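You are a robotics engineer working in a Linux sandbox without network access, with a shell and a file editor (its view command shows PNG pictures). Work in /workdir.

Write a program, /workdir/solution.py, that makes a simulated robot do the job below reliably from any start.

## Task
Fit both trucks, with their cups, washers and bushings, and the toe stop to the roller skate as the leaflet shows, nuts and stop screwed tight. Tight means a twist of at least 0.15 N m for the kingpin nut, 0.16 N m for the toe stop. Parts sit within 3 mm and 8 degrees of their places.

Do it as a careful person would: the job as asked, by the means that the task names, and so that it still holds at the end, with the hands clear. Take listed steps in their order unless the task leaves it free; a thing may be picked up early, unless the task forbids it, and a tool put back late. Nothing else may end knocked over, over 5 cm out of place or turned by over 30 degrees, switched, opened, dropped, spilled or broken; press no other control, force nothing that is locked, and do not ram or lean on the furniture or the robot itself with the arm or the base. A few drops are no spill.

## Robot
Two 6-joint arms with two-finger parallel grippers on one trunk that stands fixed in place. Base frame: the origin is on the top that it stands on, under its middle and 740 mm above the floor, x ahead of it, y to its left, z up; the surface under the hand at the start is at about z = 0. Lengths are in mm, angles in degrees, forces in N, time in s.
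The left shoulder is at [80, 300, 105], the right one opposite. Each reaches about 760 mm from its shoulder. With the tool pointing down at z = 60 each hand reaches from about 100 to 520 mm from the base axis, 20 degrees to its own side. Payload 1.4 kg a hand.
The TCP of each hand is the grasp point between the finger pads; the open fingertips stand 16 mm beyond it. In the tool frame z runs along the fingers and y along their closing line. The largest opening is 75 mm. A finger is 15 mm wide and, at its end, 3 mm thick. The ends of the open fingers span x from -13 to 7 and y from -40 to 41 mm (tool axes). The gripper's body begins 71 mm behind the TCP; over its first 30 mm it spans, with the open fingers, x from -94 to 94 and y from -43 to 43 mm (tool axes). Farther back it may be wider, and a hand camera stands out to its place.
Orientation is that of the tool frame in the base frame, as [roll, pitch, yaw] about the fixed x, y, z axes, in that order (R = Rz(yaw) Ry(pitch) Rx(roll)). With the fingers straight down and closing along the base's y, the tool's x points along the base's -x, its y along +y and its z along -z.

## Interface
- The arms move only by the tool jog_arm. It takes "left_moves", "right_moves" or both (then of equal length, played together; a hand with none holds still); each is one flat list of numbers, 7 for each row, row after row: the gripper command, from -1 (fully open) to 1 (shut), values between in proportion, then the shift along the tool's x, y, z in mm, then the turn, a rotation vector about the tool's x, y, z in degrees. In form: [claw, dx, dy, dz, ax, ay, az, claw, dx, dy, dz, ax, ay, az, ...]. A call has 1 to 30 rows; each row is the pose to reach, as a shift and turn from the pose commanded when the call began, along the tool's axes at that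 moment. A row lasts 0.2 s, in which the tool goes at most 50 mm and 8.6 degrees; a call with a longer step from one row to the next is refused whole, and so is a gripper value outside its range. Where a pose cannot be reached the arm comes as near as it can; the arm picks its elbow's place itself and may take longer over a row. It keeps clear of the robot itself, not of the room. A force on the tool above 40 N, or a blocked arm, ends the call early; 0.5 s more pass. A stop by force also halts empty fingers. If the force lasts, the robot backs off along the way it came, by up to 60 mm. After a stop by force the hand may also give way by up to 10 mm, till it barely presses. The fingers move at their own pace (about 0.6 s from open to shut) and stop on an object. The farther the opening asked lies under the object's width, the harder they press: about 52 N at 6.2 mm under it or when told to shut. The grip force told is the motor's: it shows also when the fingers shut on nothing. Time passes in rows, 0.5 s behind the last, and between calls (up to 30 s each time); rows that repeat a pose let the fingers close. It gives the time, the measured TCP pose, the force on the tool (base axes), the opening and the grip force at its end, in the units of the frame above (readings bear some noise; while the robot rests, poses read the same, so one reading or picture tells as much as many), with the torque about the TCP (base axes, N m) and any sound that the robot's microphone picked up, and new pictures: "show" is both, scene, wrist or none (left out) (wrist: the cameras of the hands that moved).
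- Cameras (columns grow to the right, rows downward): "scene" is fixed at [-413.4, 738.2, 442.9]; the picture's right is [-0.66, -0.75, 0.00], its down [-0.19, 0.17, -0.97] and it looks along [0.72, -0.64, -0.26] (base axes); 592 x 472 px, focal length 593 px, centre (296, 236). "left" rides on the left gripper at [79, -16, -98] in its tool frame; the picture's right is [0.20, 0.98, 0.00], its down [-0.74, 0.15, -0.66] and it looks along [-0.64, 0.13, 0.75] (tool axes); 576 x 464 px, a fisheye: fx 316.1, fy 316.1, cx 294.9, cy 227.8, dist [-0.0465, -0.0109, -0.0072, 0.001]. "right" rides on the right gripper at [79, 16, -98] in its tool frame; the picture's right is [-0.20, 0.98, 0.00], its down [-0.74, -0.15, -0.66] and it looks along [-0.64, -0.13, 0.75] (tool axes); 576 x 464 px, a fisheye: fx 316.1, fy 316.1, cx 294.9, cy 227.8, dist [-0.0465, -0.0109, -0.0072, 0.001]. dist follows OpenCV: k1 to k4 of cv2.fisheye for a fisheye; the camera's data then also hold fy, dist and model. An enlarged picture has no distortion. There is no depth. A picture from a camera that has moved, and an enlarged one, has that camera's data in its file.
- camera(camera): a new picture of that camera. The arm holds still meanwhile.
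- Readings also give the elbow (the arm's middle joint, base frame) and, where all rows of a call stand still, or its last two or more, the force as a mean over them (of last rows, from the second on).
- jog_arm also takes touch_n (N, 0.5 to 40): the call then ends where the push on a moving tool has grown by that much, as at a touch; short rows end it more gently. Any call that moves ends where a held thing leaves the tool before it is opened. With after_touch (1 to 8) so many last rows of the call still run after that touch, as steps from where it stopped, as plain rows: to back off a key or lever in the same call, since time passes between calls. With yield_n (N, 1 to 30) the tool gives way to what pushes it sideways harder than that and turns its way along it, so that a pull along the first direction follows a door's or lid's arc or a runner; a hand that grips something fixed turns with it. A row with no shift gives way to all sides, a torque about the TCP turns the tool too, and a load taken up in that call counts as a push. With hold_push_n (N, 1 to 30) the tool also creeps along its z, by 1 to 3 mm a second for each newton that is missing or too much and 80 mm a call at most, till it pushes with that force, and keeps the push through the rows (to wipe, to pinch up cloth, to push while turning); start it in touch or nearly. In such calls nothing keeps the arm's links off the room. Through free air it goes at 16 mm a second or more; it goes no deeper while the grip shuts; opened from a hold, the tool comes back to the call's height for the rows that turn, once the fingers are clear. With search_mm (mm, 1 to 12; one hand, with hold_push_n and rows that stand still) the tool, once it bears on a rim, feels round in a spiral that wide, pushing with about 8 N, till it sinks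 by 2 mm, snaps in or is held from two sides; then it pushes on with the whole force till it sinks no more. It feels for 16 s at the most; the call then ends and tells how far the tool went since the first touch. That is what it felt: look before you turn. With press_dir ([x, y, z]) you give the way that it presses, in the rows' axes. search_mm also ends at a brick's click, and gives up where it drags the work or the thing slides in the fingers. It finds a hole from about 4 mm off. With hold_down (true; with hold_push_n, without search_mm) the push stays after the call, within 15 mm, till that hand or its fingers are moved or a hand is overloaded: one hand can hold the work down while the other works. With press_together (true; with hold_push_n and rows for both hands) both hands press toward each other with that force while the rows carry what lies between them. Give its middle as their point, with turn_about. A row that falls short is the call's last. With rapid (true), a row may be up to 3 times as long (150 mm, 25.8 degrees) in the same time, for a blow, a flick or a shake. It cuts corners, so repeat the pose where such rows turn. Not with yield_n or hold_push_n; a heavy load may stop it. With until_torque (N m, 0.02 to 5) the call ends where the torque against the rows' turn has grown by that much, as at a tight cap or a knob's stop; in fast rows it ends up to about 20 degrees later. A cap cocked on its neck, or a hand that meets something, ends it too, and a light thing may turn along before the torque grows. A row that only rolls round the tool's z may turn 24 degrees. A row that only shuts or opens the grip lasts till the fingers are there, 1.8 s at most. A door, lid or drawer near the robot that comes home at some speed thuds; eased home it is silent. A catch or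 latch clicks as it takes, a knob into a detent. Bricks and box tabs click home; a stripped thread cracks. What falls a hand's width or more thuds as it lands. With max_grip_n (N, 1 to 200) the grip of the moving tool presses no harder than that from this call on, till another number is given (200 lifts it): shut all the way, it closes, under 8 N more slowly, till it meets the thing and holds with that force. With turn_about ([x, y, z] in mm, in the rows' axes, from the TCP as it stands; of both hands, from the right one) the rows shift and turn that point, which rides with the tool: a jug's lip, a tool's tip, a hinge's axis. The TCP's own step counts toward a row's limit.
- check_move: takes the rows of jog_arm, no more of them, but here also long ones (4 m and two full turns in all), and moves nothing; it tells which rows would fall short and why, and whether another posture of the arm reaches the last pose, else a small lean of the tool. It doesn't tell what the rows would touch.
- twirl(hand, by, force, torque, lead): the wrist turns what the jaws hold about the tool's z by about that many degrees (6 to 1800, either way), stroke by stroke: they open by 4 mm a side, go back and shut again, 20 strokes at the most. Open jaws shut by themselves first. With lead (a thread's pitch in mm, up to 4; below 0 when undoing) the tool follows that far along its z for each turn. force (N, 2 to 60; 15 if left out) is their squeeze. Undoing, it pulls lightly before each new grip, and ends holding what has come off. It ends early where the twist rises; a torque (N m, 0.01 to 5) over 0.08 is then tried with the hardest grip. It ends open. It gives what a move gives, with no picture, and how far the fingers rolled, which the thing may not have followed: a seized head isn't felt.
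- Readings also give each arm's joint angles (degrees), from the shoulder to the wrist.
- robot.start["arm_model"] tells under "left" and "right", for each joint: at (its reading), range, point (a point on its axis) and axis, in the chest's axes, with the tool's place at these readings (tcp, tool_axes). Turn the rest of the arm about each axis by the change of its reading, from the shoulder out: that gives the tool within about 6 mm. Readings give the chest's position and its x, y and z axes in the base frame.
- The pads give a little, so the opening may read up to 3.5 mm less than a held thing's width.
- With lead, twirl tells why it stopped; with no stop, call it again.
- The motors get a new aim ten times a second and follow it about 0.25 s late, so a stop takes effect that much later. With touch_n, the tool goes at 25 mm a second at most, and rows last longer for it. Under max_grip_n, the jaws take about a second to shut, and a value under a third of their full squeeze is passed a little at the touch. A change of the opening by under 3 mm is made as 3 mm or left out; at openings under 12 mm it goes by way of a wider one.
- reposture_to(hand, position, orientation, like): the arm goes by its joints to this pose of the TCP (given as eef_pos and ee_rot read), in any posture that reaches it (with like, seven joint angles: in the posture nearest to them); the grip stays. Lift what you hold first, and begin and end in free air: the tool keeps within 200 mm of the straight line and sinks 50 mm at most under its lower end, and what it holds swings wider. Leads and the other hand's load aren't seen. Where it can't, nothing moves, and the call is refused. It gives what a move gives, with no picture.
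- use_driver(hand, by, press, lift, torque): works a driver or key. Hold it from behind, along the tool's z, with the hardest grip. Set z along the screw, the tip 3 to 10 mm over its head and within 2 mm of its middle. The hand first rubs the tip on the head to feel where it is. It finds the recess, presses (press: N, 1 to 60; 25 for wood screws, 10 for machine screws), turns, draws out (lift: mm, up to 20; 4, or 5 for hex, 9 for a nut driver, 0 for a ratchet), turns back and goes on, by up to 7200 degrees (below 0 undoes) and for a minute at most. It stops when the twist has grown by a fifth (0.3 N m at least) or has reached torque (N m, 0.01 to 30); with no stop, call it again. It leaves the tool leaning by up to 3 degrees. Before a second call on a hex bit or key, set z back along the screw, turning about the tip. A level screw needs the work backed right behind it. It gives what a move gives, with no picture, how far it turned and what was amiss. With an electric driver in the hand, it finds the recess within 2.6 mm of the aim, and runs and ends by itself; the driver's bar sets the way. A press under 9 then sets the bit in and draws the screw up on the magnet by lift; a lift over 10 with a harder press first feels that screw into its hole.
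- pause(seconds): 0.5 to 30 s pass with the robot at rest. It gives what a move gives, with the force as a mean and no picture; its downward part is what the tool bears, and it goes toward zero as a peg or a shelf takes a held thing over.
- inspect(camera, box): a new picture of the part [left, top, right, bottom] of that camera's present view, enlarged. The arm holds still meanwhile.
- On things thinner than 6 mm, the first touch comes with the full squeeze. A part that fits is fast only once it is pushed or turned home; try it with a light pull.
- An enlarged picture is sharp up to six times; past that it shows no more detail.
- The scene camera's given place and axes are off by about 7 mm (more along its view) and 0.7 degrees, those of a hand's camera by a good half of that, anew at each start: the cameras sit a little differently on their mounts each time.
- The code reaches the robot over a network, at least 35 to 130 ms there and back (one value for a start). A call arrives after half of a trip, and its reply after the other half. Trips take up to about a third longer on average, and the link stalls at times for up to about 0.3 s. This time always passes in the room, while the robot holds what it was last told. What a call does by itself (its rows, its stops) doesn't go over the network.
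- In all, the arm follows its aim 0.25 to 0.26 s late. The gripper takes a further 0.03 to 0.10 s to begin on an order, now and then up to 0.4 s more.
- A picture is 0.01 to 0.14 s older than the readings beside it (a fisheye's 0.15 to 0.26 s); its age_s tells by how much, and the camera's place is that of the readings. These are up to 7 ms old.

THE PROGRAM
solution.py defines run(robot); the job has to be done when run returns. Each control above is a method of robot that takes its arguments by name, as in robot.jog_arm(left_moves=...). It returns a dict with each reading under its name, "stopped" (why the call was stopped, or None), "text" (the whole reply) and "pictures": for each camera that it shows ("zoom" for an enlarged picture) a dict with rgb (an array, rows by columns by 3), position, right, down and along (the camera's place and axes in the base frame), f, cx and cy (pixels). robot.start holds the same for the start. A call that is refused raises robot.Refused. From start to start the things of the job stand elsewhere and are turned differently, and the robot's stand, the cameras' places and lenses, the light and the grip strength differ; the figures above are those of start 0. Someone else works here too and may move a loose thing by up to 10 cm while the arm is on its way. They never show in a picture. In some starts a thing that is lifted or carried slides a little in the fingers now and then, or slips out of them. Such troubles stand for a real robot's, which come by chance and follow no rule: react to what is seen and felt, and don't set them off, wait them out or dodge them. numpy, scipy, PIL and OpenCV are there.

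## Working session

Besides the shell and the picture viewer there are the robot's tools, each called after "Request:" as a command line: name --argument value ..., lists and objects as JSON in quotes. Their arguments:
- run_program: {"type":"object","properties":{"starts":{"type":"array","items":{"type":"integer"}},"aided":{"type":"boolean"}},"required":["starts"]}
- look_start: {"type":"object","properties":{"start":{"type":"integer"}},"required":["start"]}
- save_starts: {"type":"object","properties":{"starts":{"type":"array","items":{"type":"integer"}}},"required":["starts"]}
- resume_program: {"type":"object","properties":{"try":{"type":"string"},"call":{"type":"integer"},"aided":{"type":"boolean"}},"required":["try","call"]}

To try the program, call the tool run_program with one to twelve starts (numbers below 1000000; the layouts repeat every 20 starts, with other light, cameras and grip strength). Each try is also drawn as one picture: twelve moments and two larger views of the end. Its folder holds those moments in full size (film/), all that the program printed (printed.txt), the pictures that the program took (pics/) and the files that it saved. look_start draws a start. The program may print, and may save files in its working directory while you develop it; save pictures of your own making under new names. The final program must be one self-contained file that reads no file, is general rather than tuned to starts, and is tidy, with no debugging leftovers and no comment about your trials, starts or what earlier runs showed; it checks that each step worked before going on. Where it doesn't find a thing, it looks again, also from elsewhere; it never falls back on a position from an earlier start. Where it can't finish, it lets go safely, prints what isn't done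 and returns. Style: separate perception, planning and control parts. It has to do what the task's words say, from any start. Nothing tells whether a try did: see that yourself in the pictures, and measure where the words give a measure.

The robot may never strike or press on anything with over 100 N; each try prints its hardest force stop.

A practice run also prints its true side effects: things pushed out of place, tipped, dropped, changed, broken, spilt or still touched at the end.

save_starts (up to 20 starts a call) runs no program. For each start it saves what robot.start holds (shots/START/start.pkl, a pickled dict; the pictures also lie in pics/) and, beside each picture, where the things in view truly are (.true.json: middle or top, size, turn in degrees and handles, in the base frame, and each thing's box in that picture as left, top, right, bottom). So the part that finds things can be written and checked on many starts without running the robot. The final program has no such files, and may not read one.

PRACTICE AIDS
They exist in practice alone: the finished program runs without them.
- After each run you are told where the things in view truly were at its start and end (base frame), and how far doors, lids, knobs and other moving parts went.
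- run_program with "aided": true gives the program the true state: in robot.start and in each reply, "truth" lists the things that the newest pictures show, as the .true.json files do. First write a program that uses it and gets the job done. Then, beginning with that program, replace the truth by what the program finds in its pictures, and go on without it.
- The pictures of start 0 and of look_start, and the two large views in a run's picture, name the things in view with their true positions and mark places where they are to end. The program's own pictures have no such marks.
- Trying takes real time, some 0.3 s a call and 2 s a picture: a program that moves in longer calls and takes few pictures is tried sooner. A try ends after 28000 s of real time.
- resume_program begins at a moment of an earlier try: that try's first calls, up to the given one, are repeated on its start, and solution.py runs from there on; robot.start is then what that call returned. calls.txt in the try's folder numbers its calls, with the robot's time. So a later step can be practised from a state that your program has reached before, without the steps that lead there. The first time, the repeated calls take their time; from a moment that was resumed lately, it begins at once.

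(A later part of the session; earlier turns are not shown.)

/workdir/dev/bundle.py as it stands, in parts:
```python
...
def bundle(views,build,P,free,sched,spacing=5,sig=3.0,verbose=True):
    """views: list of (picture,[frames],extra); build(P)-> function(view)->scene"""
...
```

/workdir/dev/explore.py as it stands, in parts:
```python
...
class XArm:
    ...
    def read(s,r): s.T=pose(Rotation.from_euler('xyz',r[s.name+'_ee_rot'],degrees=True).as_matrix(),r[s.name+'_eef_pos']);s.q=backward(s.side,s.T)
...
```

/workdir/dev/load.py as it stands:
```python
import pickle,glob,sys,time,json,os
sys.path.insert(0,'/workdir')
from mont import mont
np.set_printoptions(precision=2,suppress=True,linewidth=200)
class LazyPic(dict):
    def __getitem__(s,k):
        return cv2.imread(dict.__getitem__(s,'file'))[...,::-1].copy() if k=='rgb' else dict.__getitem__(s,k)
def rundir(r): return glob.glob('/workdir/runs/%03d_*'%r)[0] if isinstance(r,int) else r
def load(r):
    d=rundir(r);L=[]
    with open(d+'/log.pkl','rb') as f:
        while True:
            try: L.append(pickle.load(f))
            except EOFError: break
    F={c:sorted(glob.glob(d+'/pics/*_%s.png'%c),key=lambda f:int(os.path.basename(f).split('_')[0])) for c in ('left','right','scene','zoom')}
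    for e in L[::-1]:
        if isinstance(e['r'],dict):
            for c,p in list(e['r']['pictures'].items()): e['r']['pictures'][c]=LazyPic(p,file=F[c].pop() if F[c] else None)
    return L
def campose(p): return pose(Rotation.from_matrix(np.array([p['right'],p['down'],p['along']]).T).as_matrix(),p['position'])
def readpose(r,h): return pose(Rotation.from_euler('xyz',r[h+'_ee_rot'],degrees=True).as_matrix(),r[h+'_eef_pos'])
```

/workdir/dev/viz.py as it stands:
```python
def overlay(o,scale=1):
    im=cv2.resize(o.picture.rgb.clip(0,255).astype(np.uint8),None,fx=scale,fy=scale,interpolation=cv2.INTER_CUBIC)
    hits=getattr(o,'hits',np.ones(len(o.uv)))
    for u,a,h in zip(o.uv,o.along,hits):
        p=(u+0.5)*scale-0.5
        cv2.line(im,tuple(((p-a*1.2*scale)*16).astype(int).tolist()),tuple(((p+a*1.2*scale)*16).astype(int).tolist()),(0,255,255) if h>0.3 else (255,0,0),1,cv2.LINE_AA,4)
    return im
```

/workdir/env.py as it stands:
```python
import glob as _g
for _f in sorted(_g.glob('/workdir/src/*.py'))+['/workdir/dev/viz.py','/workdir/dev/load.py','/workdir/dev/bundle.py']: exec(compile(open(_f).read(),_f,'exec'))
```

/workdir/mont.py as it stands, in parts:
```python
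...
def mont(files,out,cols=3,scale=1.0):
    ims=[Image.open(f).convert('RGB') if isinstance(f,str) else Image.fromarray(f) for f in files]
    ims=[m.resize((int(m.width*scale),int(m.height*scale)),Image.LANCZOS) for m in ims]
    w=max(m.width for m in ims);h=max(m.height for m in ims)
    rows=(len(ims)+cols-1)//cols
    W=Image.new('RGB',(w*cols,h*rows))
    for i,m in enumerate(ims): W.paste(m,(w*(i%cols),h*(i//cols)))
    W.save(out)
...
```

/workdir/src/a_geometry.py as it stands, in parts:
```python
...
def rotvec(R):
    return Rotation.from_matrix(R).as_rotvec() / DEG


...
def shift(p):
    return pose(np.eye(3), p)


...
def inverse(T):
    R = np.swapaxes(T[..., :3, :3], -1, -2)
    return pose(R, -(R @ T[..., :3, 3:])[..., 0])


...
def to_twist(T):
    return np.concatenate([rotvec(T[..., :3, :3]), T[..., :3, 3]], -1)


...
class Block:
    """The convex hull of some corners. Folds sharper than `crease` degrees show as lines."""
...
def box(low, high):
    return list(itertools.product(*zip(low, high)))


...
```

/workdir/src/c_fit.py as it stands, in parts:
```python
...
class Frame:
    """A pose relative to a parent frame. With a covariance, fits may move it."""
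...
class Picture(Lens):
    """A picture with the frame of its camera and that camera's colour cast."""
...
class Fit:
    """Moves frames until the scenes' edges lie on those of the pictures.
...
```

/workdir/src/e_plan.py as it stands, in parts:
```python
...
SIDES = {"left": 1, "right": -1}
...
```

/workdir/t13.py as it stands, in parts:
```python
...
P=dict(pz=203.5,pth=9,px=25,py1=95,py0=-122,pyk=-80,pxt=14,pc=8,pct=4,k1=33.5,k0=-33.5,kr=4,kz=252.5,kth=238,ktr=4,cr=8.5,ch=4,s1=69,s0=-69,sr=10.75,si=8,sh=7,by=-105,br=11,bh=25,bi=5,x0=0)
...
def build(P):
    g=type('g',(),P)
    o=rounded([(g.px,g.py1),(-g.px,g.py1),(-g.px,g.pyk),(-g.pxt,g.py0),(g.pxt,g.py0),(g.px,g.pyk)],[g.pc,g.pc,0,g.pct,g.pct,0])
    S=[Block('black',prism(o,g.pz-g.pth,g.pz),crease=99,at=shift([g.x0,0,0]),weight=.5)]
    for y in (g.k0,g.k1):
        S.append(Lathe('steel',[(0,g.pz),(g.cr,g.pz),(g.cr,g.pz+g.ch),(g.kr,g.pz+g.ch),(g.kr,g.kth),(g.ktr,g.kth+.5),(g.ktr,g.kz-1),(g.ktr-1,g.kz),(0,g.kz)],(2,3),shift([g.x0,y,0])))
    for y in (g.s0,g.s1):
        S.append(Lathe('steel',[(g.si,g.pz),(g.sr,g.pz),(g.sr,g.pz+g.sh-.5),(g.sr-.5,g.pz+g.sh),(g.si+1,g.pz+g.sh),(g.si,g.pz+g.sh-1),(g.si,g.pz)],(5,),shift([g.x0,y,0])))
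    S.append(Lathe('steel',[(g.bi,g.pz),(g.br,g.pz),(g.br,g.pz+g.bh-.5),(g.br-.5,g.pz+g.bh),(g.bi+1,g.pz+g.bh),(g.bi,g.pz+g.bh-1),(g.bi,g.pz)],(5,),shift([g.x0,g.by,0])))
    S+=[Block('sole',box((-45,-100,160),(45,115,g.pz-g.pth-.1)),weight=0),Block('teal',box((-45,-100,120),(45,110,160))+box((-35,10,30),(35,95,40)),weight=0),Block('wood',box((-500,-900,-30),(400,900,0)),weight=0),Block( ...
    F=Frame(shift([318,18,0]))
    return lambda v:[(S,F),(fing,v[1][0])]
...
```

View /workdir/pics/m.png

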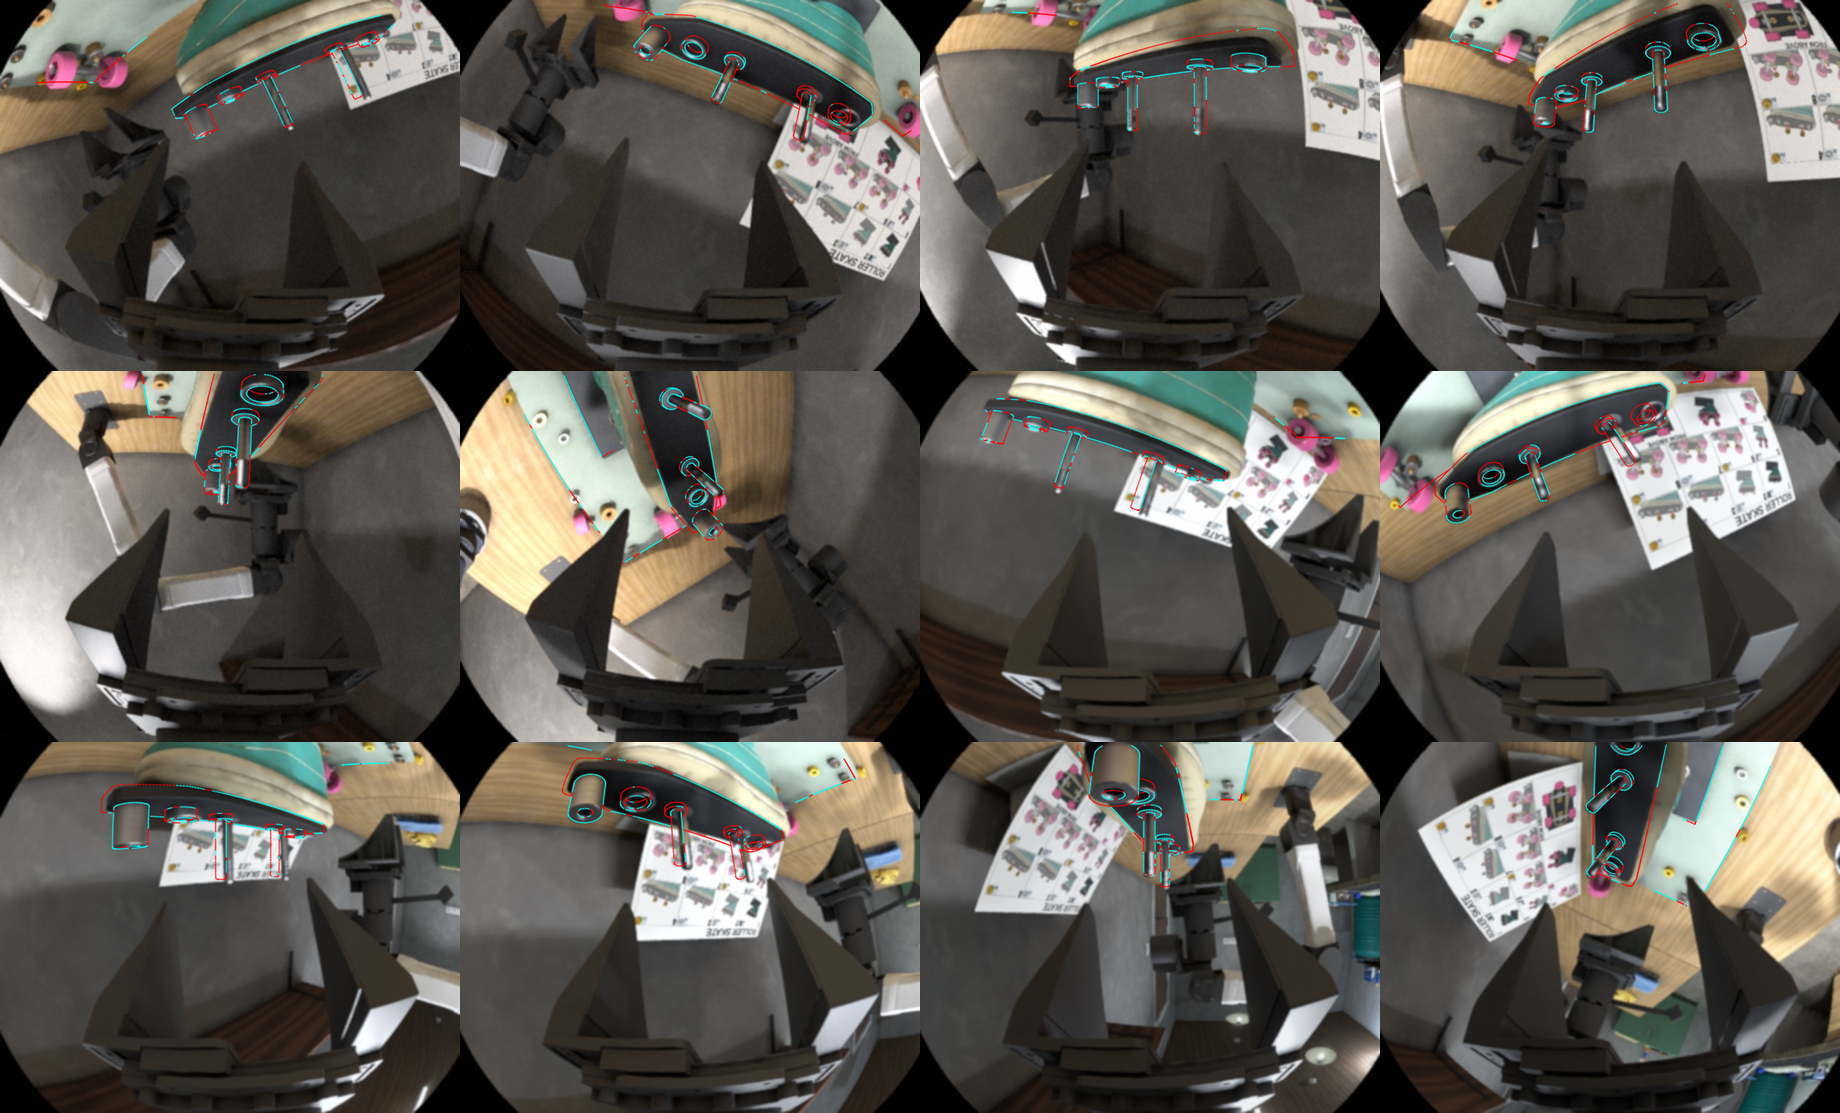

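```bash
cd /workdir && cat > t14.py <<'E'
__name__='x'
exec(open('t13.py').read())
P.update(k1=38,s1=71,k0=-35,s0=-68,py1=92,by=-101,py0=-115)
main=[v for v in views if v[2][2]=='camera']
free=[k for k in P if k not in('kth',)]
for it in range(4):
    mk=build(P)
    for v in main: Fit([(v[0],mk(v))],v[1],(40,16,6) if it==0 else (16,6),40,3)
    O=bundle(main,build,P,[k for k in free if k not in('kz','x0')],[(12,[5,4,3,2,2]),(6,[2,1.5,1,1])],spacing=3)
for it in range(3): O=bundle(views,build,P,[k for k in free if k not in('kz','x0')],[(10,[4,3,2,2]),(5,[1.5,1,.8])])
pickle.dump((P,[v[1][0].T for v in views]),open('skate.pkl','wb'))
for v in main: print(v[2],to_twist(inverse(v[1][0].prior)@v[1][0].T))
mont([overlay(o) for o,v in zip(O,views) if v[2][0] in (13,16,20,24,25,28,31,87,92,96,100,102)],'pics/m.png',4,.8)
E
time python3 t14.py
```

```text
pz=202.72(0.21) pth=7.93(0.14) px=23.66(0.13) py1=93.82(0.69) py0=-116.54(0.69) pyk=-75.58(1.05) pxt=11.61(0.35) pc=8.38(0.81) pct=5.46(1.27) k1=39.65(0.59) k0=-30.69(0.57) kr=2.56(0.05) ktr=3.09(0.07) cr=8.46(0.07) ch=2.66(0.10) s1=76.32(0.64) s0=-66.99(0.59) sr=11.26(0.08) si=10.14(0.08) sh=5.39(0.08) by=-102.94(0.63) br=10.51(0.07) bh=23.63(0.14) bi=3.90(0.14) | support 0.481
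pz=203.51(0.21) pth=8.66(0.13) px=23.29(0.12) py1=95.81(0.69) py0=-116.35(0.68) pyk=-75.79(1.12) pxt=11.54(0.35) pc=8.28(0.85) pct=5.28(1.28) k1=41.30(0.58) k0=-29.23(0.56) kr=2.49(0.05) ktr=3.39(0.07) cr=8.46(0.07) ch=1.97(0.09) s1=78.90(0.63) s0=-66.48(0.57) sr=11.44(0.08) si=10.89(0.07) sh=4.83(0.08) by=-103.11(0.62) br=10.54(0.07) bh=22.80(0.14) bi=3.89(0.15) | support 0.491
pz=204.28(0.20) pth=9.17(0.13) px=23.09(0.12) py1=96.50(0.69) py0=-115.43(0.69) pyk=-75.77(1.13) pxt=11.37(0.35) pc=8.19(0.85) pct=4.43(1.28) k1=42.15(0.58) k0=-28.29(0.56) kr=2.37(0.05) ktr=3.56(0.06) cr=8.43(0.07) ch=1.44(0.09) s1=79.98(0.63) s0=-65.87(0.57) sr=10.68(0.08) si=10.82(0.08) sh=4.41(0.07) by=-102.32(0.62) br=10.59(0.07) bh=22.40(0.13) bi=3.90(0.14) | support 0.488
pz=204.29(0.20) pth=9.19(0.13) px=23.10(0.13) py1=96.89(0.70) py0=-115.05(0.69) pyk=-75.03(1.12) pxt=11.32(0.35) pc=7.97(0.84) pct=4.26(1.29) k1=42.50(0.59) k0=-28.06(0.56) kr=2.29(0.05) ktr=3.60(0.06) cr=8.46(0.07) ch=1.40(0.09) s1=80.55(0.64) s0=-65.82(0.58) sr=11.16(0.09) si=9.99(0.09) sh=4.79(0.08) by=-102.01(0.62) br=10.54(0.07) bh=22.50(0.13) bi=3.86(0.15) | support 0.482
pz=204.47(0.06) pth=8.29(0.04) px=22.99(0.04) py1=94.91(0.21) py0=-112.75(0.25) pyk=-74.17(0.33) pxt=11.65(0.09) pc=7.69(0.24) pct=4.63(0.35) k1=42.17(0.18) k0=-26.83(0.19) kr=2.64(0.01) ktr=3.81(0.01) cr=8.49(0.02) ch=2.21(0.02) s1=78.78(0.19) s0=-63.74(0.20) sr=11.10(0.02) si=10.06(0.02) sh=5.15(0.02) by=-99.27(0.23) br=10.54(0.02) bh=22.85(0.04) bi=4.17(0.04) | support 0.376
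pz=203.26(0.07) pth=7.14(0.03) px=23.29(0.04) py1=93.63(0.23) py0=-114.48(0.24) pyk=-75.25(0.32) pxt=12.18(0.09) pc=10.58(0.25) pct=6.12(0.34) k1=40.32(0.19) k0=-28.27(0.18) kr=3.18(0.01) ktr=3.87(0.01) cr=8.56(0.01) ch=3.36(0.02) s1=76.61(0.20) s0=-64.62(0.19) sr=11.34(0.02) si=10.21(0.02) sh=6.15(0.02) by=-100.76(0.21) br=10.52(0.02) bh=23.44(0.04) bi=4.19(0.04) | support 0.433
pz=202.82(0.06) pth=6.64(0.03) px=23.38(0.03) py1=93.27(0.20) py0=-115.03(0.23) pyk=-75.17(0.32) pxt=12.26(0.09) pc=12.32(0.19) pct=6.52(0.34) k1=39.47(0.17) k0=-28.97(0.17) kr=3.77(0.01) ktr=3.83(0.01) cr=8.55(0.01) ch=3.87(0.01) s1=75.63(0.18) s0=-65.17(0.18) sr=11.21(0.02) si=10.23(0.02) sh=6.63(0.02) by=-101.30(0.20) br=10.48(0.02) bh=23.83(0.04) bi=4.18(0.04) | support 0.481
(11, 'left', 'camera') [-2.38 -0.7   1.92  1.28 -0.74 -2.48]
(15, 'left', 'camera') [-1.59 -0.98  2.16  4.71  0.49 -0.9 ]
(19, 'left', 'camera') [-1.66  0.59  2.24  6.05 -0.19 -1.61]
(23, 'left', 'camera') [-1.85  0.67  2.04  4.13 -0.18 -1.18]
(27, 'left', 'camera') [-0.96  1.93  1.48  4.95 -0.11  0.4 ]
(31, 'left', 'camera') [-1.05  2.09  1.91  1.99  0.63 -1.93]
(82, 'right', 'camera') [ 2.17 -0.52 -0.91  3.46 -4.71  7.7 ]
(86, 'right', 'camera') [ 2.1   0.62  0.22 -0.08 -6.62  6.3 ]
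(90, 'right', 'camera') [-0.11  1.19 -0.81  8.67 -6.25  6.94]
(94, 'right', 'camera') [ 1.12  2.11  0.54  5.27 -4.06  5.59]
(98, 'right', 'camera') [-0.33  2.37  2.05  6.59  0.82  4.45]
(102, 'right', 'camera') [-0.19  2.63  0.5   6.56  2.46  5.43]
real	0m26.846s
user	0m26.776s
sys	0m0.256s
```

View /workdir/pics/m.png

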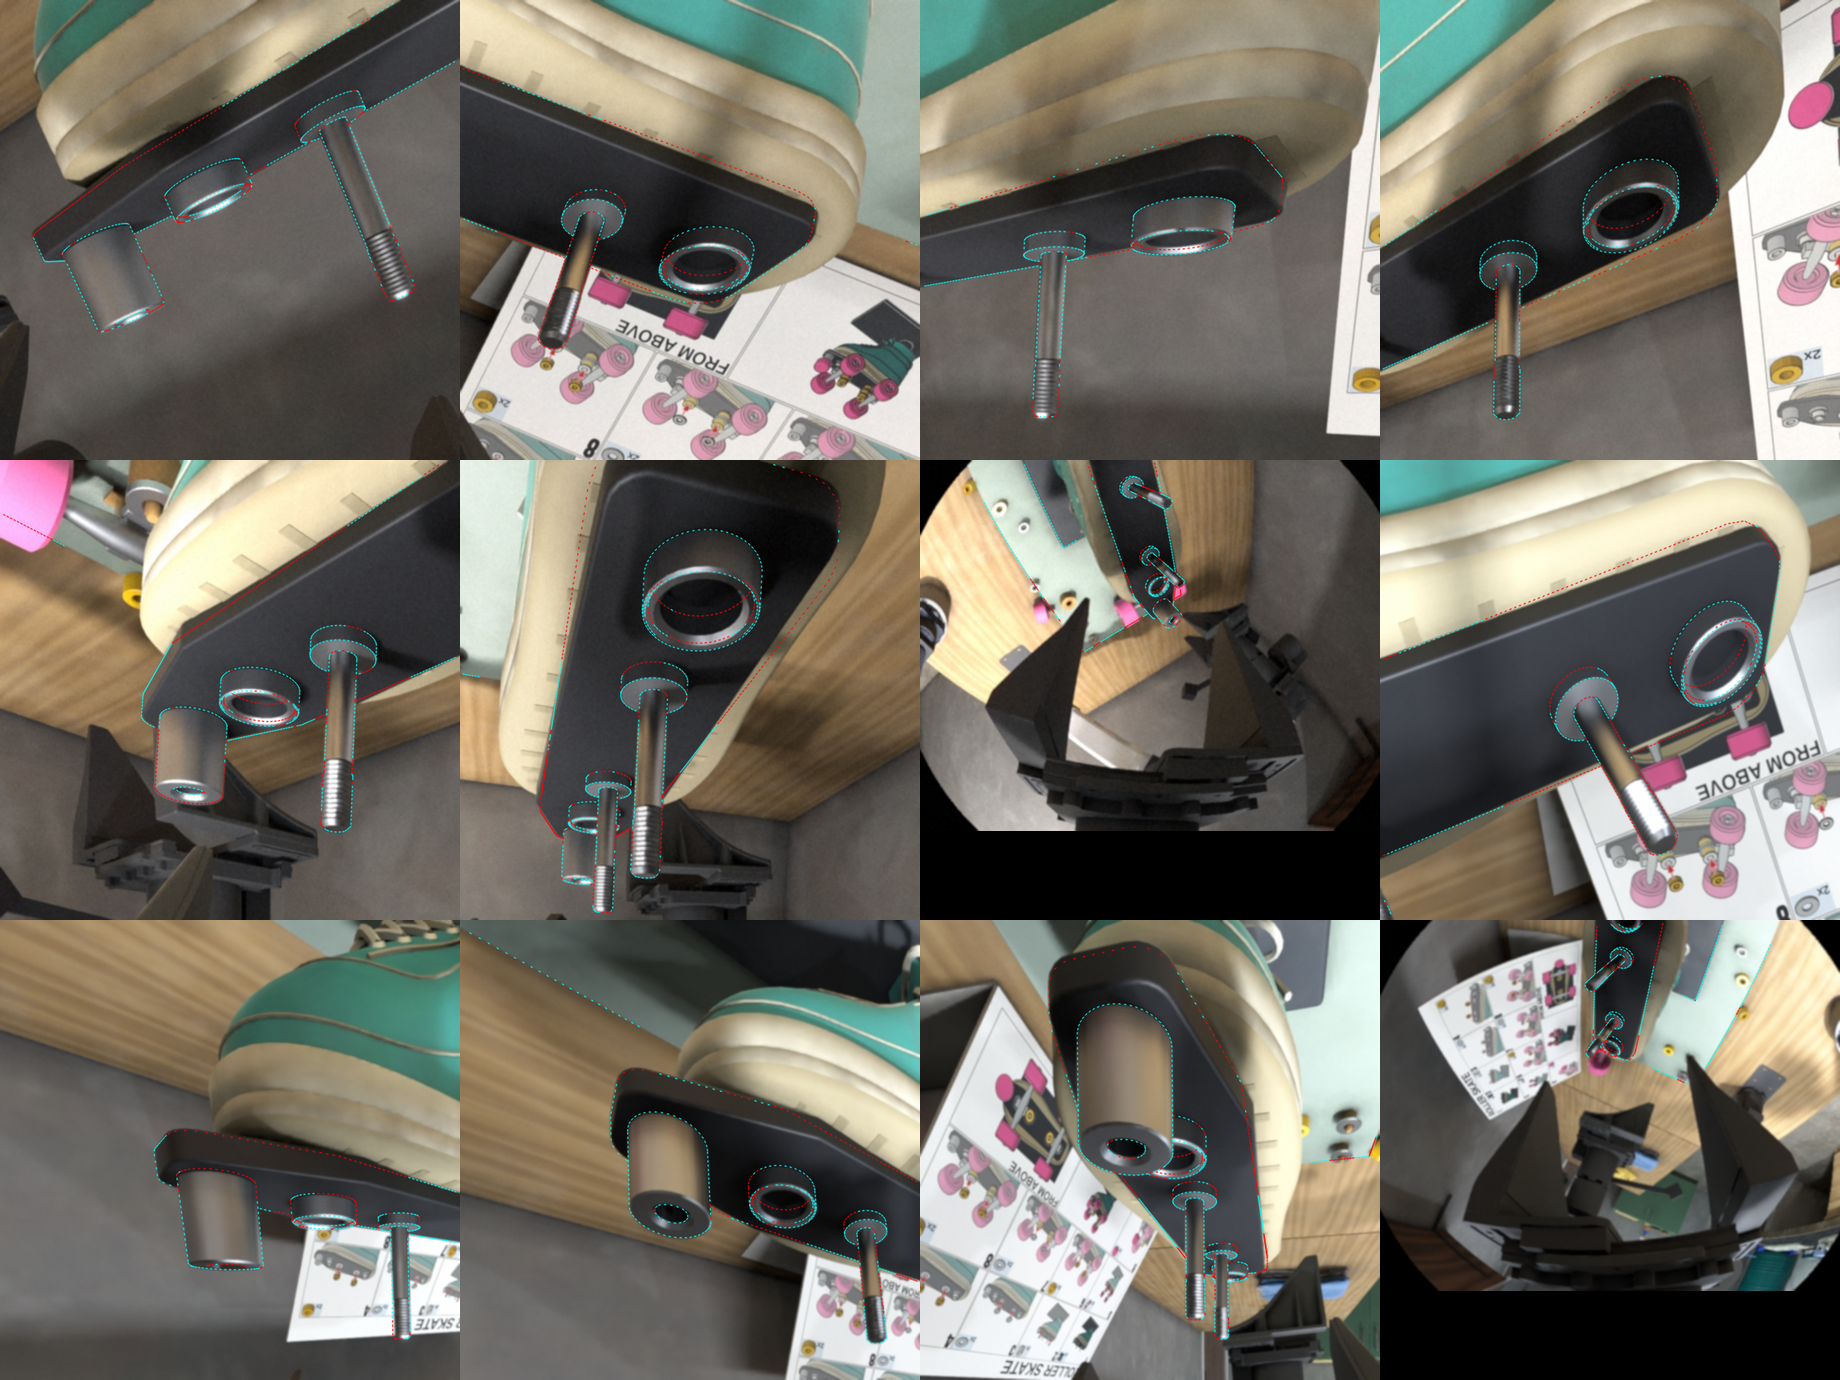

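```bash
cd /workdir && sed -i 's/o=rounded(\[(g.px,g.py1),(-g.px,g.py1),(-g.px,g.pyk),(-g.pxt,g.py0),(g.pxt,g.py0),(g.px,g.pyk)\],\[g.pc,g.pc,0,g.pct,g.pct,0\])/o=rounded([(g.pxh,g.py1),(-g.pxh,g.py1),(-g.px,g.pyk),(-g.pxt,g.py0),(g.pxt,g.py0),(g.px,g.pyk)],[g.pc,g.pc,0,g.pct,g.pct,0])/' t13.py && cat > t14.py <<'E'
__name__='x'
exec(open('t13.py').read())
P,Ts=pickle.load(open('skate.pkl','rb'))
for v,T in zip(views,Ts): v[1][0].T=T
P.update(pxh=21,px=24,si=8,pc=7,kr=3.9)
main=[v for v in views if v[2][2]=='camera']
free=[k for k in P if k not in('kth',)]
for it in range(4): O=bundle(views,build,P,[k for k in free if k not in('x0',)],[(10,[4,3,2,2]),(5,[1.5,1,.8])])
pickle.dump((P,[v[1][0].T for v in views]),open('skate2.pkl','wb'))
for v in main: print(v[2],to_twist(inverse(v[1][0].prior)@v[1][0].T))
mont([overlay(o) for o,v in zip(O,views) if v[2][0] in (13,16,20,24,25,28,31,87,92,96,100,102)],'pics/m.png',4,.8)
E
time python3 t14.py
```

```text
pz=202.77(0.11) pth=6.22(0.02) px=26.00(0.04) py1=93.51(0.20) py0=-115.81(0.23) pyk=-66.45(0.28) pxt=12.17(0.09) pc=7.03(0.15) pct=6.97(0.34) k1=39.42(0.16) k0=-29.21(0.16) kr=3.79(0.01) kz=252.83(0.12) ktr=3.82(0.01) cr=8.54(0.01) ch=4.10(0.01) s1=75.73(0.18) s0=-65.44(0.18) sr=11.31(0.02) si=7.96(0.02) sh=6.97(0.02) by=-101.75(0.20) br=10.55(0.02) bh=24.07(0.04) bi=4.21(0.04) pxh=20.89(0.03) | support 0.632
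pz=202.77(0.11) pth=6.18(0.02) px=25.99(0.04) py1=93.48(0.19) py0=-115.71(0.23) pyk=-65.99(0.28) pxt=12.17(0.09) pc=7.06(0.15) pct=6.97(0.34) k1=39.42(0.16) k0=-29.16(0.16) kr=3.79(0.01) kz=252.80(0.12) ktr=3.81(0.01) cr=8.53(0.01) ch=4.11(0.01) s1=75.70(0.18) s0=-65.38(0.18) sr=11.32(0.02) si=7.95(0.02) sh=6.98(0.02) by=-101.65(0.20) br=10.54(0.02) bh=24.09(0.04) bi=4.21(0.04) pxh=20.88(0.03) | support 0.633
pz=202.77(0.11) pth=6.18(0.02) px=25.99(0.04) py1=93.49(0.19) py0=-115.73(0.23) pyk=-65.93(0.28) pxt=12.18(0.09) pc=7.07(0.15) pct=7.01(0.34) k1=39.42(0.16) k0=-29.16(0.16) kr=3.79(0.01) kz=252.81(0.12) ktr=3.81(0.01) cr=8.53(0.01) ch=4.11(0.01) s1=75.71(0.18) s0=-65.38(0.17) sr=11.32(0.02) si=7.95(0.02) sh=6.98(0.02) by=-101.66(0.20) br=10.54(0.02) bh=24.09(0.04) bi=4.21(0.04) pxh=20.88(0.03) | support 0.633
pz=202.77(0.11) pth=6.18(0.02) px=26.00(0.04) py1=93.52(0.19) py0=-115.76(0.23) pyk=-65.93(0.28) pxt=12.19(0.09) pc=7.07(0.15) pct=7.02(0.34) k1=39.44(0.16) k0=-29.17(0.16) kr=3.79(0.01) kz=252.83(0.12) ktr=3.81(0.01) cr=8.53(0.01) ch=4.11(0.01) s1=75.73(0.18) s0=-65.40(0.17) sr=11.32(0.02) si=7.95(0.02) sh=6.98(0.02) by=-101.70(0.20) br=10.56(0.02) bh=24.09(0.04) bi=4.21(0.04) pxh=20.89(0.03) | support 0.633
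(11, 'left', 'camera') [-2.31 -0.77  2.09  1.47 -0.89 -3.07]
(15, 'left', 'camera') [-1.58 -0.97  2.16  4.64  0.11 -1.56]
(19, 'left', 'camera') [-1.61  0.66  2.22  5.82 -0.2  -2.08]
(23, 'left', 'camera') [-1.97  0.58  2.15  4.15 -0.48 -1.88]
(27, 'left', 'camera') [-1.01  1.96  1.59  4.74 -0.23  0.17]
(31, 'left', 'camera') [-1.13  2.19  1.93  1.84  0.65 -2.65]
(82, 'right', 'camera') [ 1.94  0.25 -0.63  2.21 -5.18  7.37]
(86, 'right', 'camera') [ 2.04  0.56  0.22 -0.1  -6.59  5.48]
(90, 'right', 'camera') [ 1.12  1.99  0.34  8.22 -5.01  5.01]
(94, 'right', 'camera') [ 1.21  2.09  0.59  5.47 -4.    4.59]
(98, 'right', 'camera') [-0.18  2.37  1.9   6.68  1.05  3.75]
(102, 'right', 'camera') [-0.12  2.65  0.48  6.67  2.46  4.84]
real	0m25.528s
user	0m26.418s
sys	0m0.252s
```

View /workdir/pics/m.png

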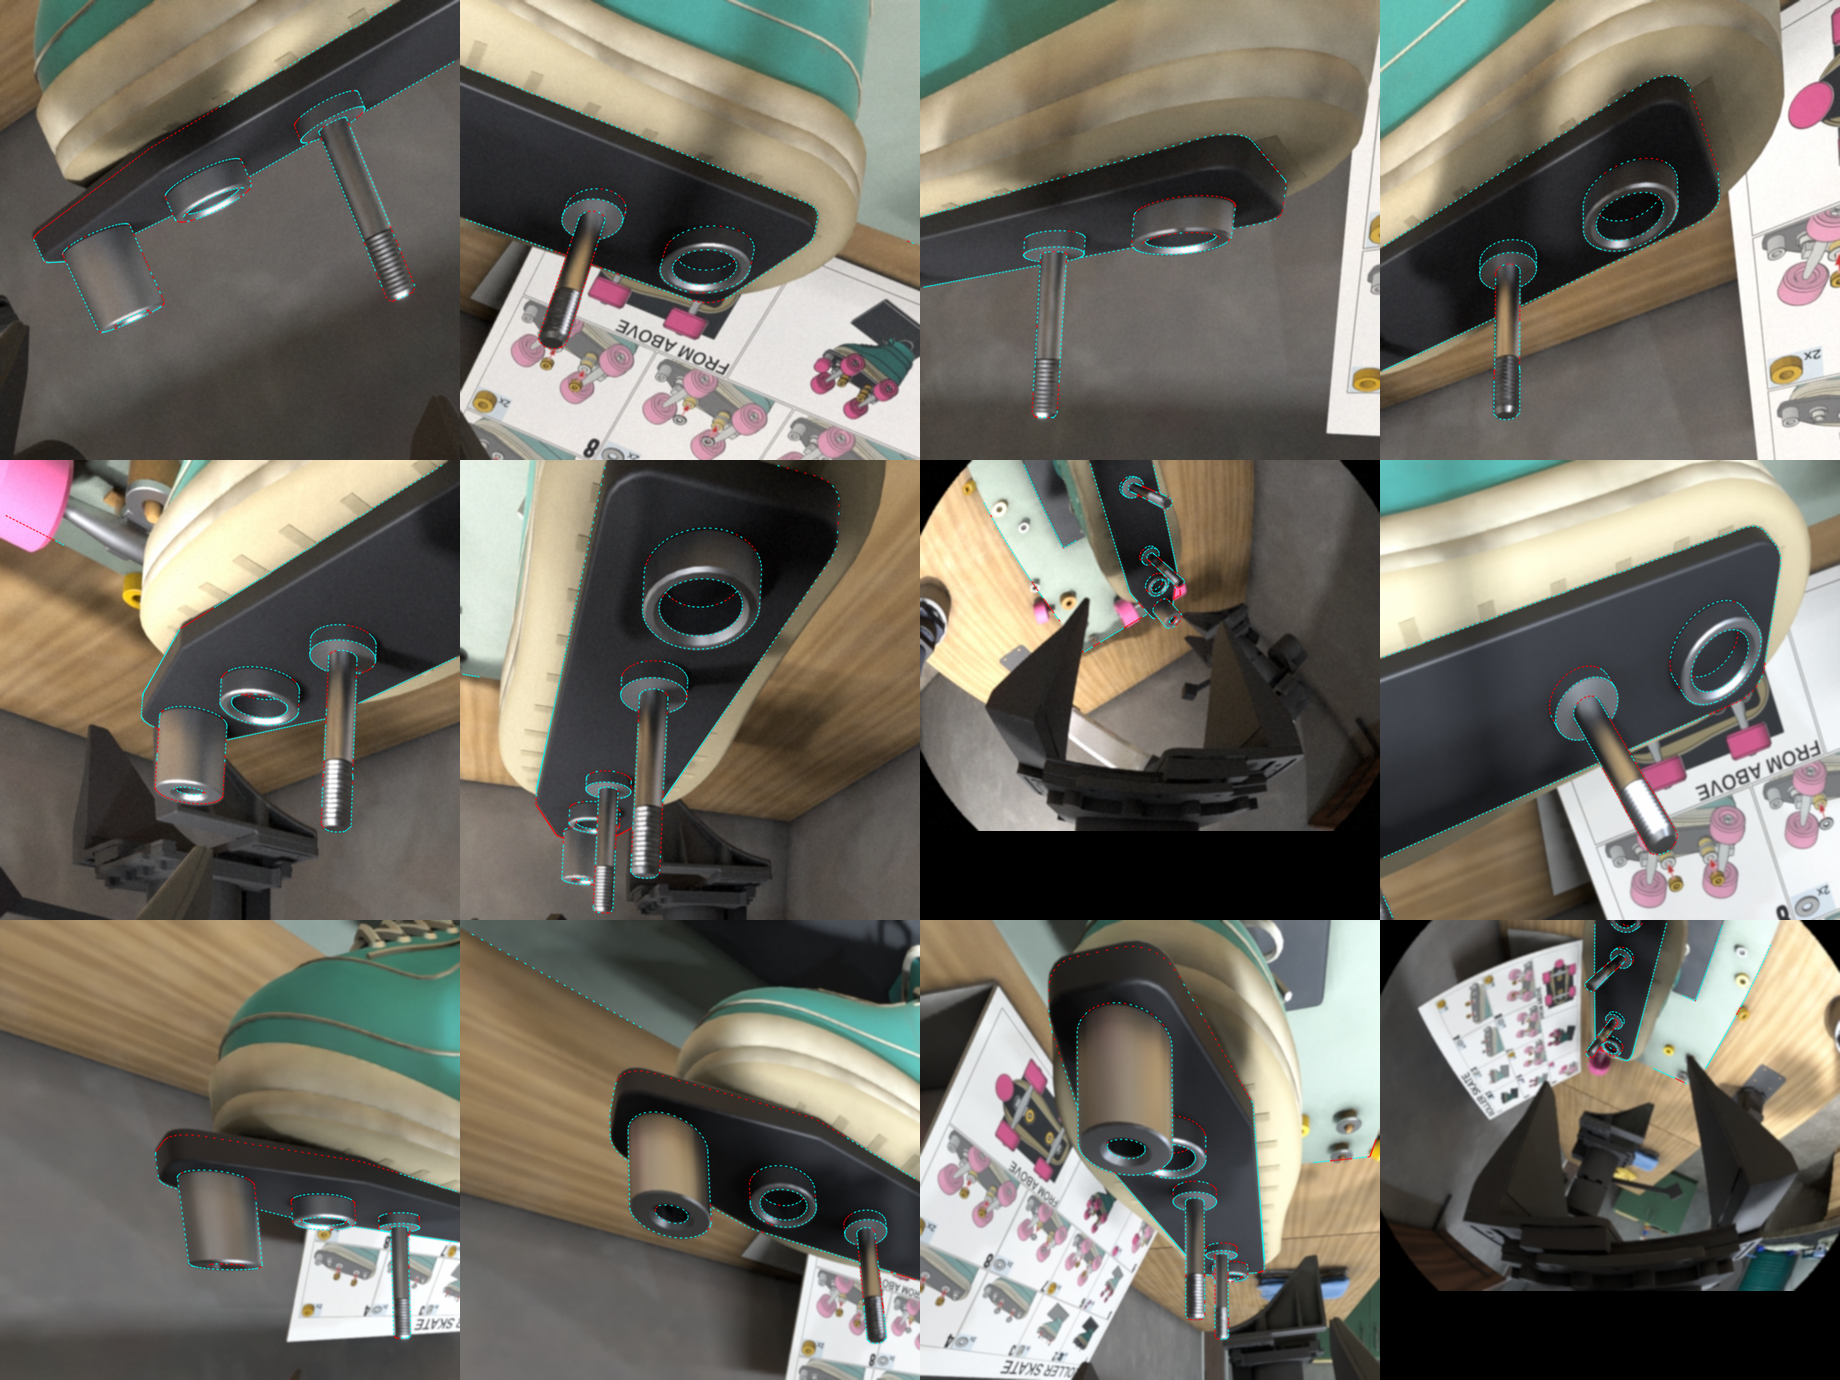

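```bash
cd /workdir && cat > t12.py <<'E'
exec(open('env.py').read())
L=load(7)
im=[L[n]['r']['pictures']['zoom']['rgb'] for n in (4,6,8,79,209,210,213,214,221,222,225,226)]
im=[((i/255.)**.6*255).astype(np.uint8) for i in im]
mont(im,'pics/m.png',4,0.8)
E
python3 t12.py
```

```text
(no output)
```

View /workdir/pics/m.png

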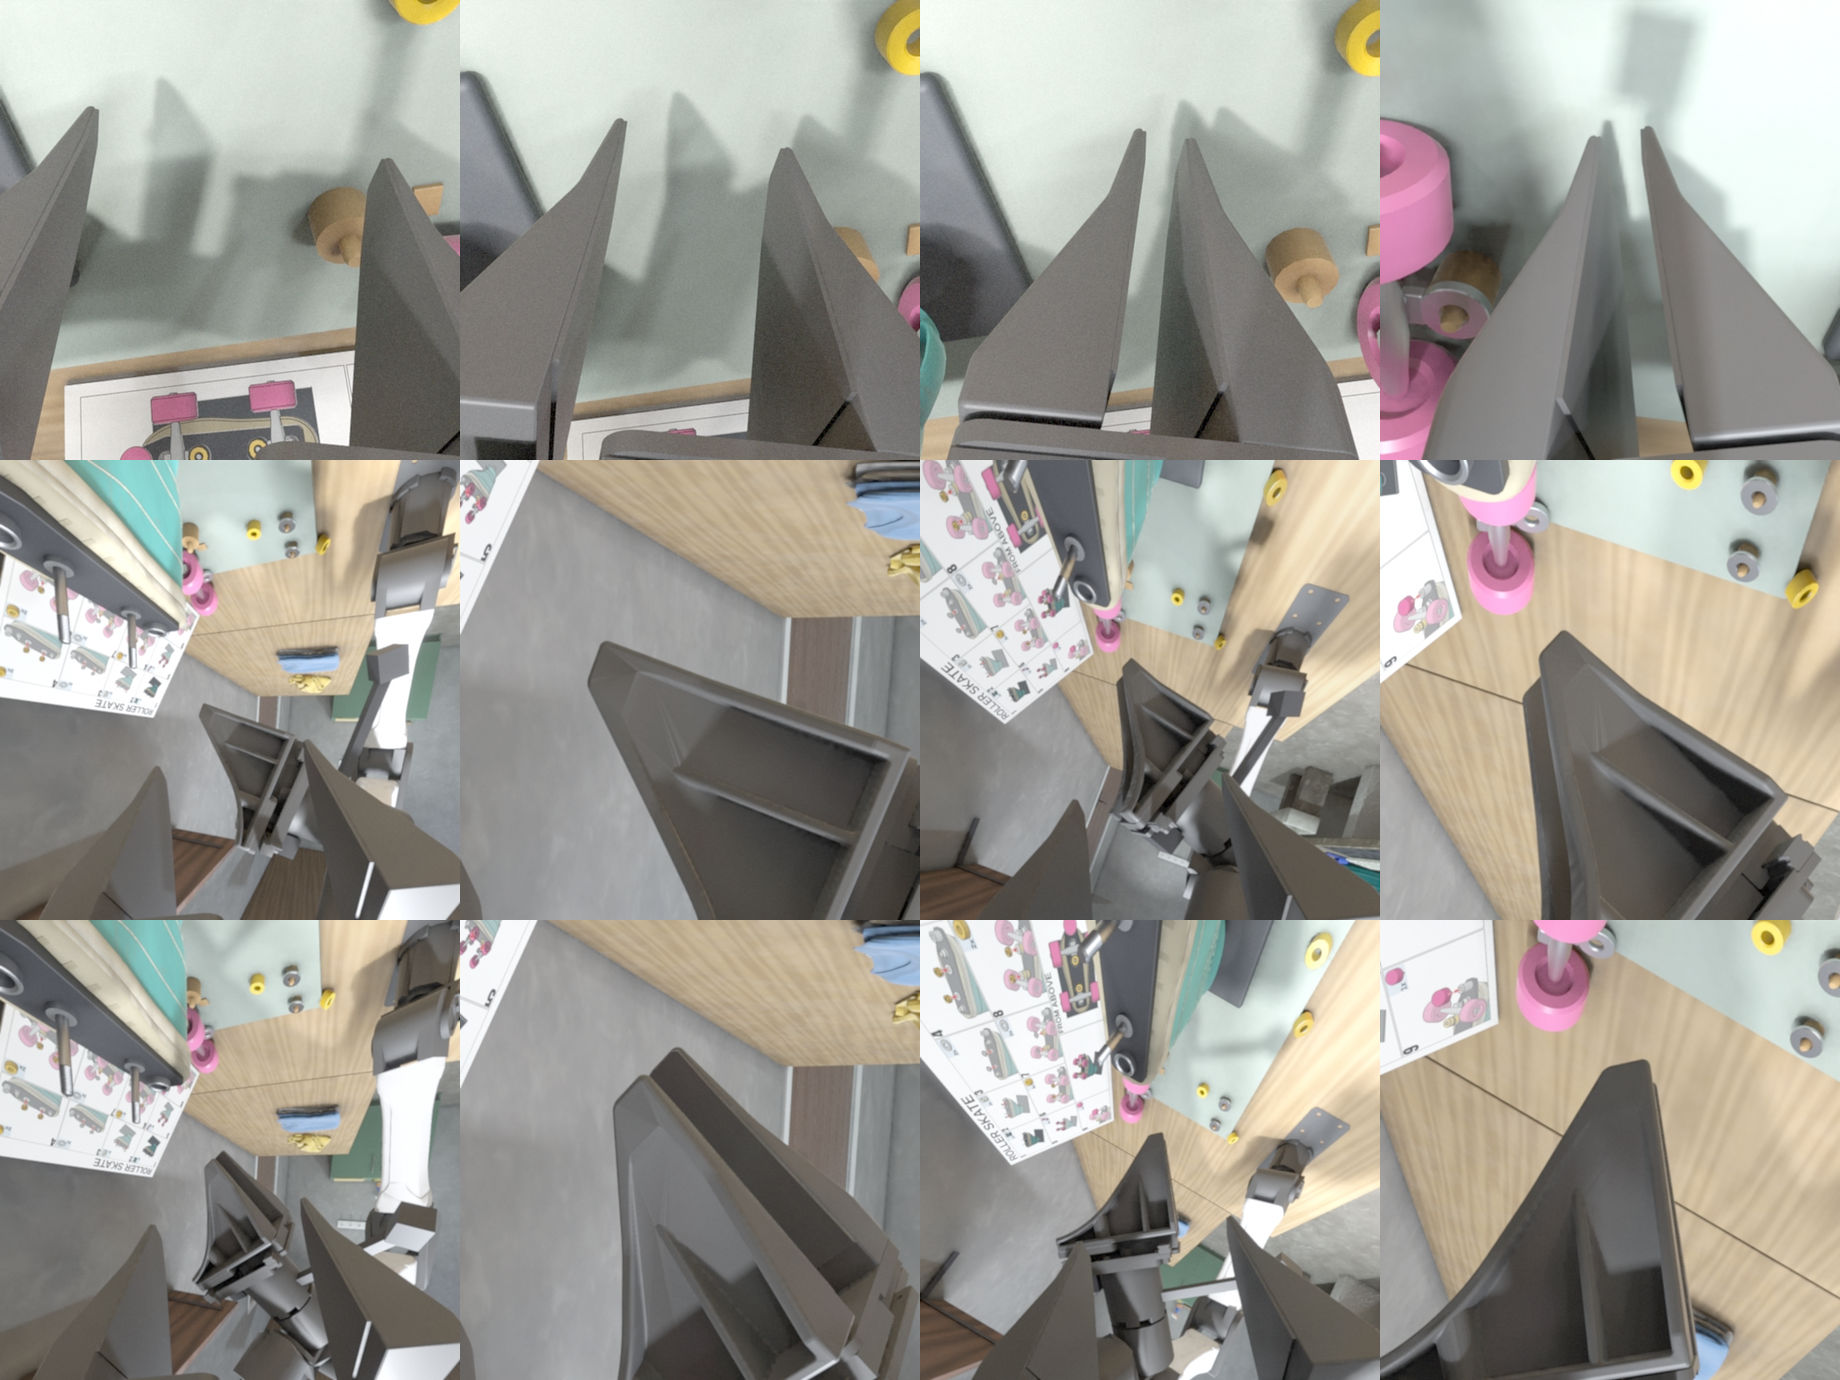

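```bash
cd /workdir && cat > t15.py <<'E'
exec(open('env.py').read())
L=load(7)
M={h:inverse(readpose(L[0]['r'],h))@campose(L[0]['r']['pictures'][h]) for h in SIDES}
P=dict(zt=16,xa=4.5,xb=-4,t0=2.5,xf=12,zk=-8,tk=7.5,xd=-30,tb=30,y0=0,xo=0,zb=-58,xa2=0)
def finger(g,gap,w=1):
    S=[]
    fx=lambda z:g.xa+(g.xf-g.xa)*(g.zt-z)/(g.zt+58)
    bx=lambda z:g.xb+(g.xd-g.xb)*(g.zt-z)/(g.zt+30)
    for s in (-1,1):
        at=shift([0,s*(gap/2+g.y0),0]);m=np.array([1,s,1])
        S.append(Block('black',m*[(g.xa,0,g.zt),(g.xb,0,g.zt),(g.xa-g.xa2,g.t0,g.zt),(g.xb,g.t0,g.zt),(fx(g.zk),0,g.zk),(fx(g.zk),g.tk,g.zk),(bx(g.zk),g.tk*.7,g.zk),(bx(g.zk),0,g.zk)],crease=179,at=at))
        S.append(Block('black',m*[(fx(g.zk+1),0,g.zk+1),(fx(g.zk),g.tk,g.zk),(bx(g.zk),g.tk*.7,g.zk),(bx(g.zk+1),0,g.zk+1),(fx(g.zb),0,g.zb),(fx(g.zb)+g.xo,g.tb,g.zb),(bx(g.zb),0,g.zb),(bx(g.zb),g.tb*.6,g.zb)],crease=179,at=at))
        S.append(Block('black',m*box((-90,-.5,-75),(16,45,-48)),weight=0,at=at))
    return S+[Block('black',box((-94,-50,-110),(18,50,-66)),weight=0)]
def build(P):
    g=type('g',(),P);C={}
    def mk(v):
        if v[2][0] not in C: C[v[2][0]]=finger(g,v[2][0])
        return [(C[v[2][0]],v[2][1])]
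    return mk
views=[];I=Frame(np.eye(4));cam={h:Frame(M[h],[.35]*3+[3]*3) for h in SIDES}
for e in L:
    if e['name']=='jog_arm': last=e['r']
    if e['tag']=='fingers' and e['name']=='inspect':
        h=e['kw']['camera'];p=e['r']['pictures']['zoom'];print(last[h+'_finger_gap'])
        views.append((Picture(p,cam[h]),[cam[h]],(last[h+'_finger_gap'],I,h)))
if __name__=='__main__':
  for it in range(4):
    O=bundle(views,build,P,[k for k in P if k not in('zt','zb','xa')],[(40 if it==0 else 15,[15,10,6,4,3,2,2][0 if it==0 else 2:]),(6,[2,1.5,1,.8])],sig=6)
  for h in SIDES: print(M[h][:3,3],cam[h].T[:3,3],rotvec(cam[h].T[:3,:3]@M[h][:3,:3].T))
  mont([overlay(o) for o in O],'pics/m.png',3,1)
  for s in range(0,20,3):
    st=pickle.load(open('shots/%d/start.pkl'%s,'rb'))
    print([(lambda m:(m[:3,3],rotvec(m[:3,:3]@M[h][:3,:3].T),st['pictures'][h]['f']))(inverse(readpose(st,h))@campose(st['pictures'][h])) for h in SIDES])
E
time python3 t15.py
```

```text
74.1
40.3
10.1
74.9
40.0
9.9
xb=-11.97(0.22) t0=2.53(0.11) xf=-7.69(0.83) zk=-4.69(0.19) tk=6.35(0.07) xd=-43.11(0.36) tb=23.89(0.25) y0=0.30(0.02) xo=11.46(0.76) xa2=2.90(0.25) | support 0.424
xb=-12.31(0.24) t0=2.46(0.11) xf=-12.72(0.94) zk=-3.78(0.20) tk=6.38(0.07) xd=-43.66(0.38) tb=22.08(0.25) y0=0.26(0.02) xo=18.45(0.86) xa2=2.95(0.28) | support 0.423
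xb=-12.21(0.22) t0=2.49(0.12) xf=-14.68(0.72) zk=-2.69(0.18) tk=6.23(0.07) xd=-43.48(0.29) tb=21.59(0.25) y0=0.23(0.02) xo=21.27(0.75) xa2=2.79(0.29) | support 0.424
xb=-12.95(0.27) t0=2.45(0.12) xf=-19.95(1.22) zk=-1.96(0.21) tk=6.22(0.08) xd=-44.24(0.40) tb=21.16(0.25) y0=0.23(0.02) xo=26.18(1.07) xa2=3.35(0.34) | support 0.420
[ 78.51 -16.91 -97.42] [ 74.65 -16.68 -98.58] [ 0.1  -0.25 -0.14]
[ 78.66  15.01 -98.31] [ 70.67  14.99 -93.92] [-0.22 -0.22  0.54]
[(array([ 78.2 , -16.74, -97.06]), array([-0.16,  0.07,  0.07]), 316.1), (array([ 78.86,  14.89, -98.48]), array([-0.12,  0.03,  0.18]), 316.1)]
[(array([ 77.88, -17.08, -97.38]), array([-0.06, -0.03, -0.02]), 316.1), (array([ 78.67,  14.97, -98.44]), array([-0.03, -0.05,  0.06]), 316.1)]
[(array([ 78.33, -17.11, -97.41]), array([-0.09,  0.02, -0.04]), 316.1), (array([ 78.63,  15.21, -98.17]), array([-0.07, -0.06,  0.04]), 316.1)]
[(array([ 78.32, -17.14, -96.99]), array([-0.  , -0.12,  0.06]), 316.1), (array([ 78.78,  14.97, -97.95]), array([-0.09, -0.1 ,  0.12]), 316.1)]
[(array([ 78.68, -17.1 , -96.91]), array([-0.01, -0.04,  0.03]), 316.1), (array([ 78.45,  15.11, -98.16]), array([-0.07, -0.04,  0.06]), 316.1)]
[(array([ 78.05, -16.81, -97.18]), array([-0.07, -0.11, -0.11]), 316.1), (array([ 78.82,  14.91, -98.53]), array([-0.01, -0.13,  0.01]), 316.1)]
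[(array([ 78.37, -17.24, -97.17]), array([-0.03, -0.11, -0.09]), 316.1), (array([ 79.03,  14.91, -98.06]), array([-0.05, -0.11, -0.04]), 316.1)]
real	0m6.387s
user	0m6.467s
sys	0m0.092s
```

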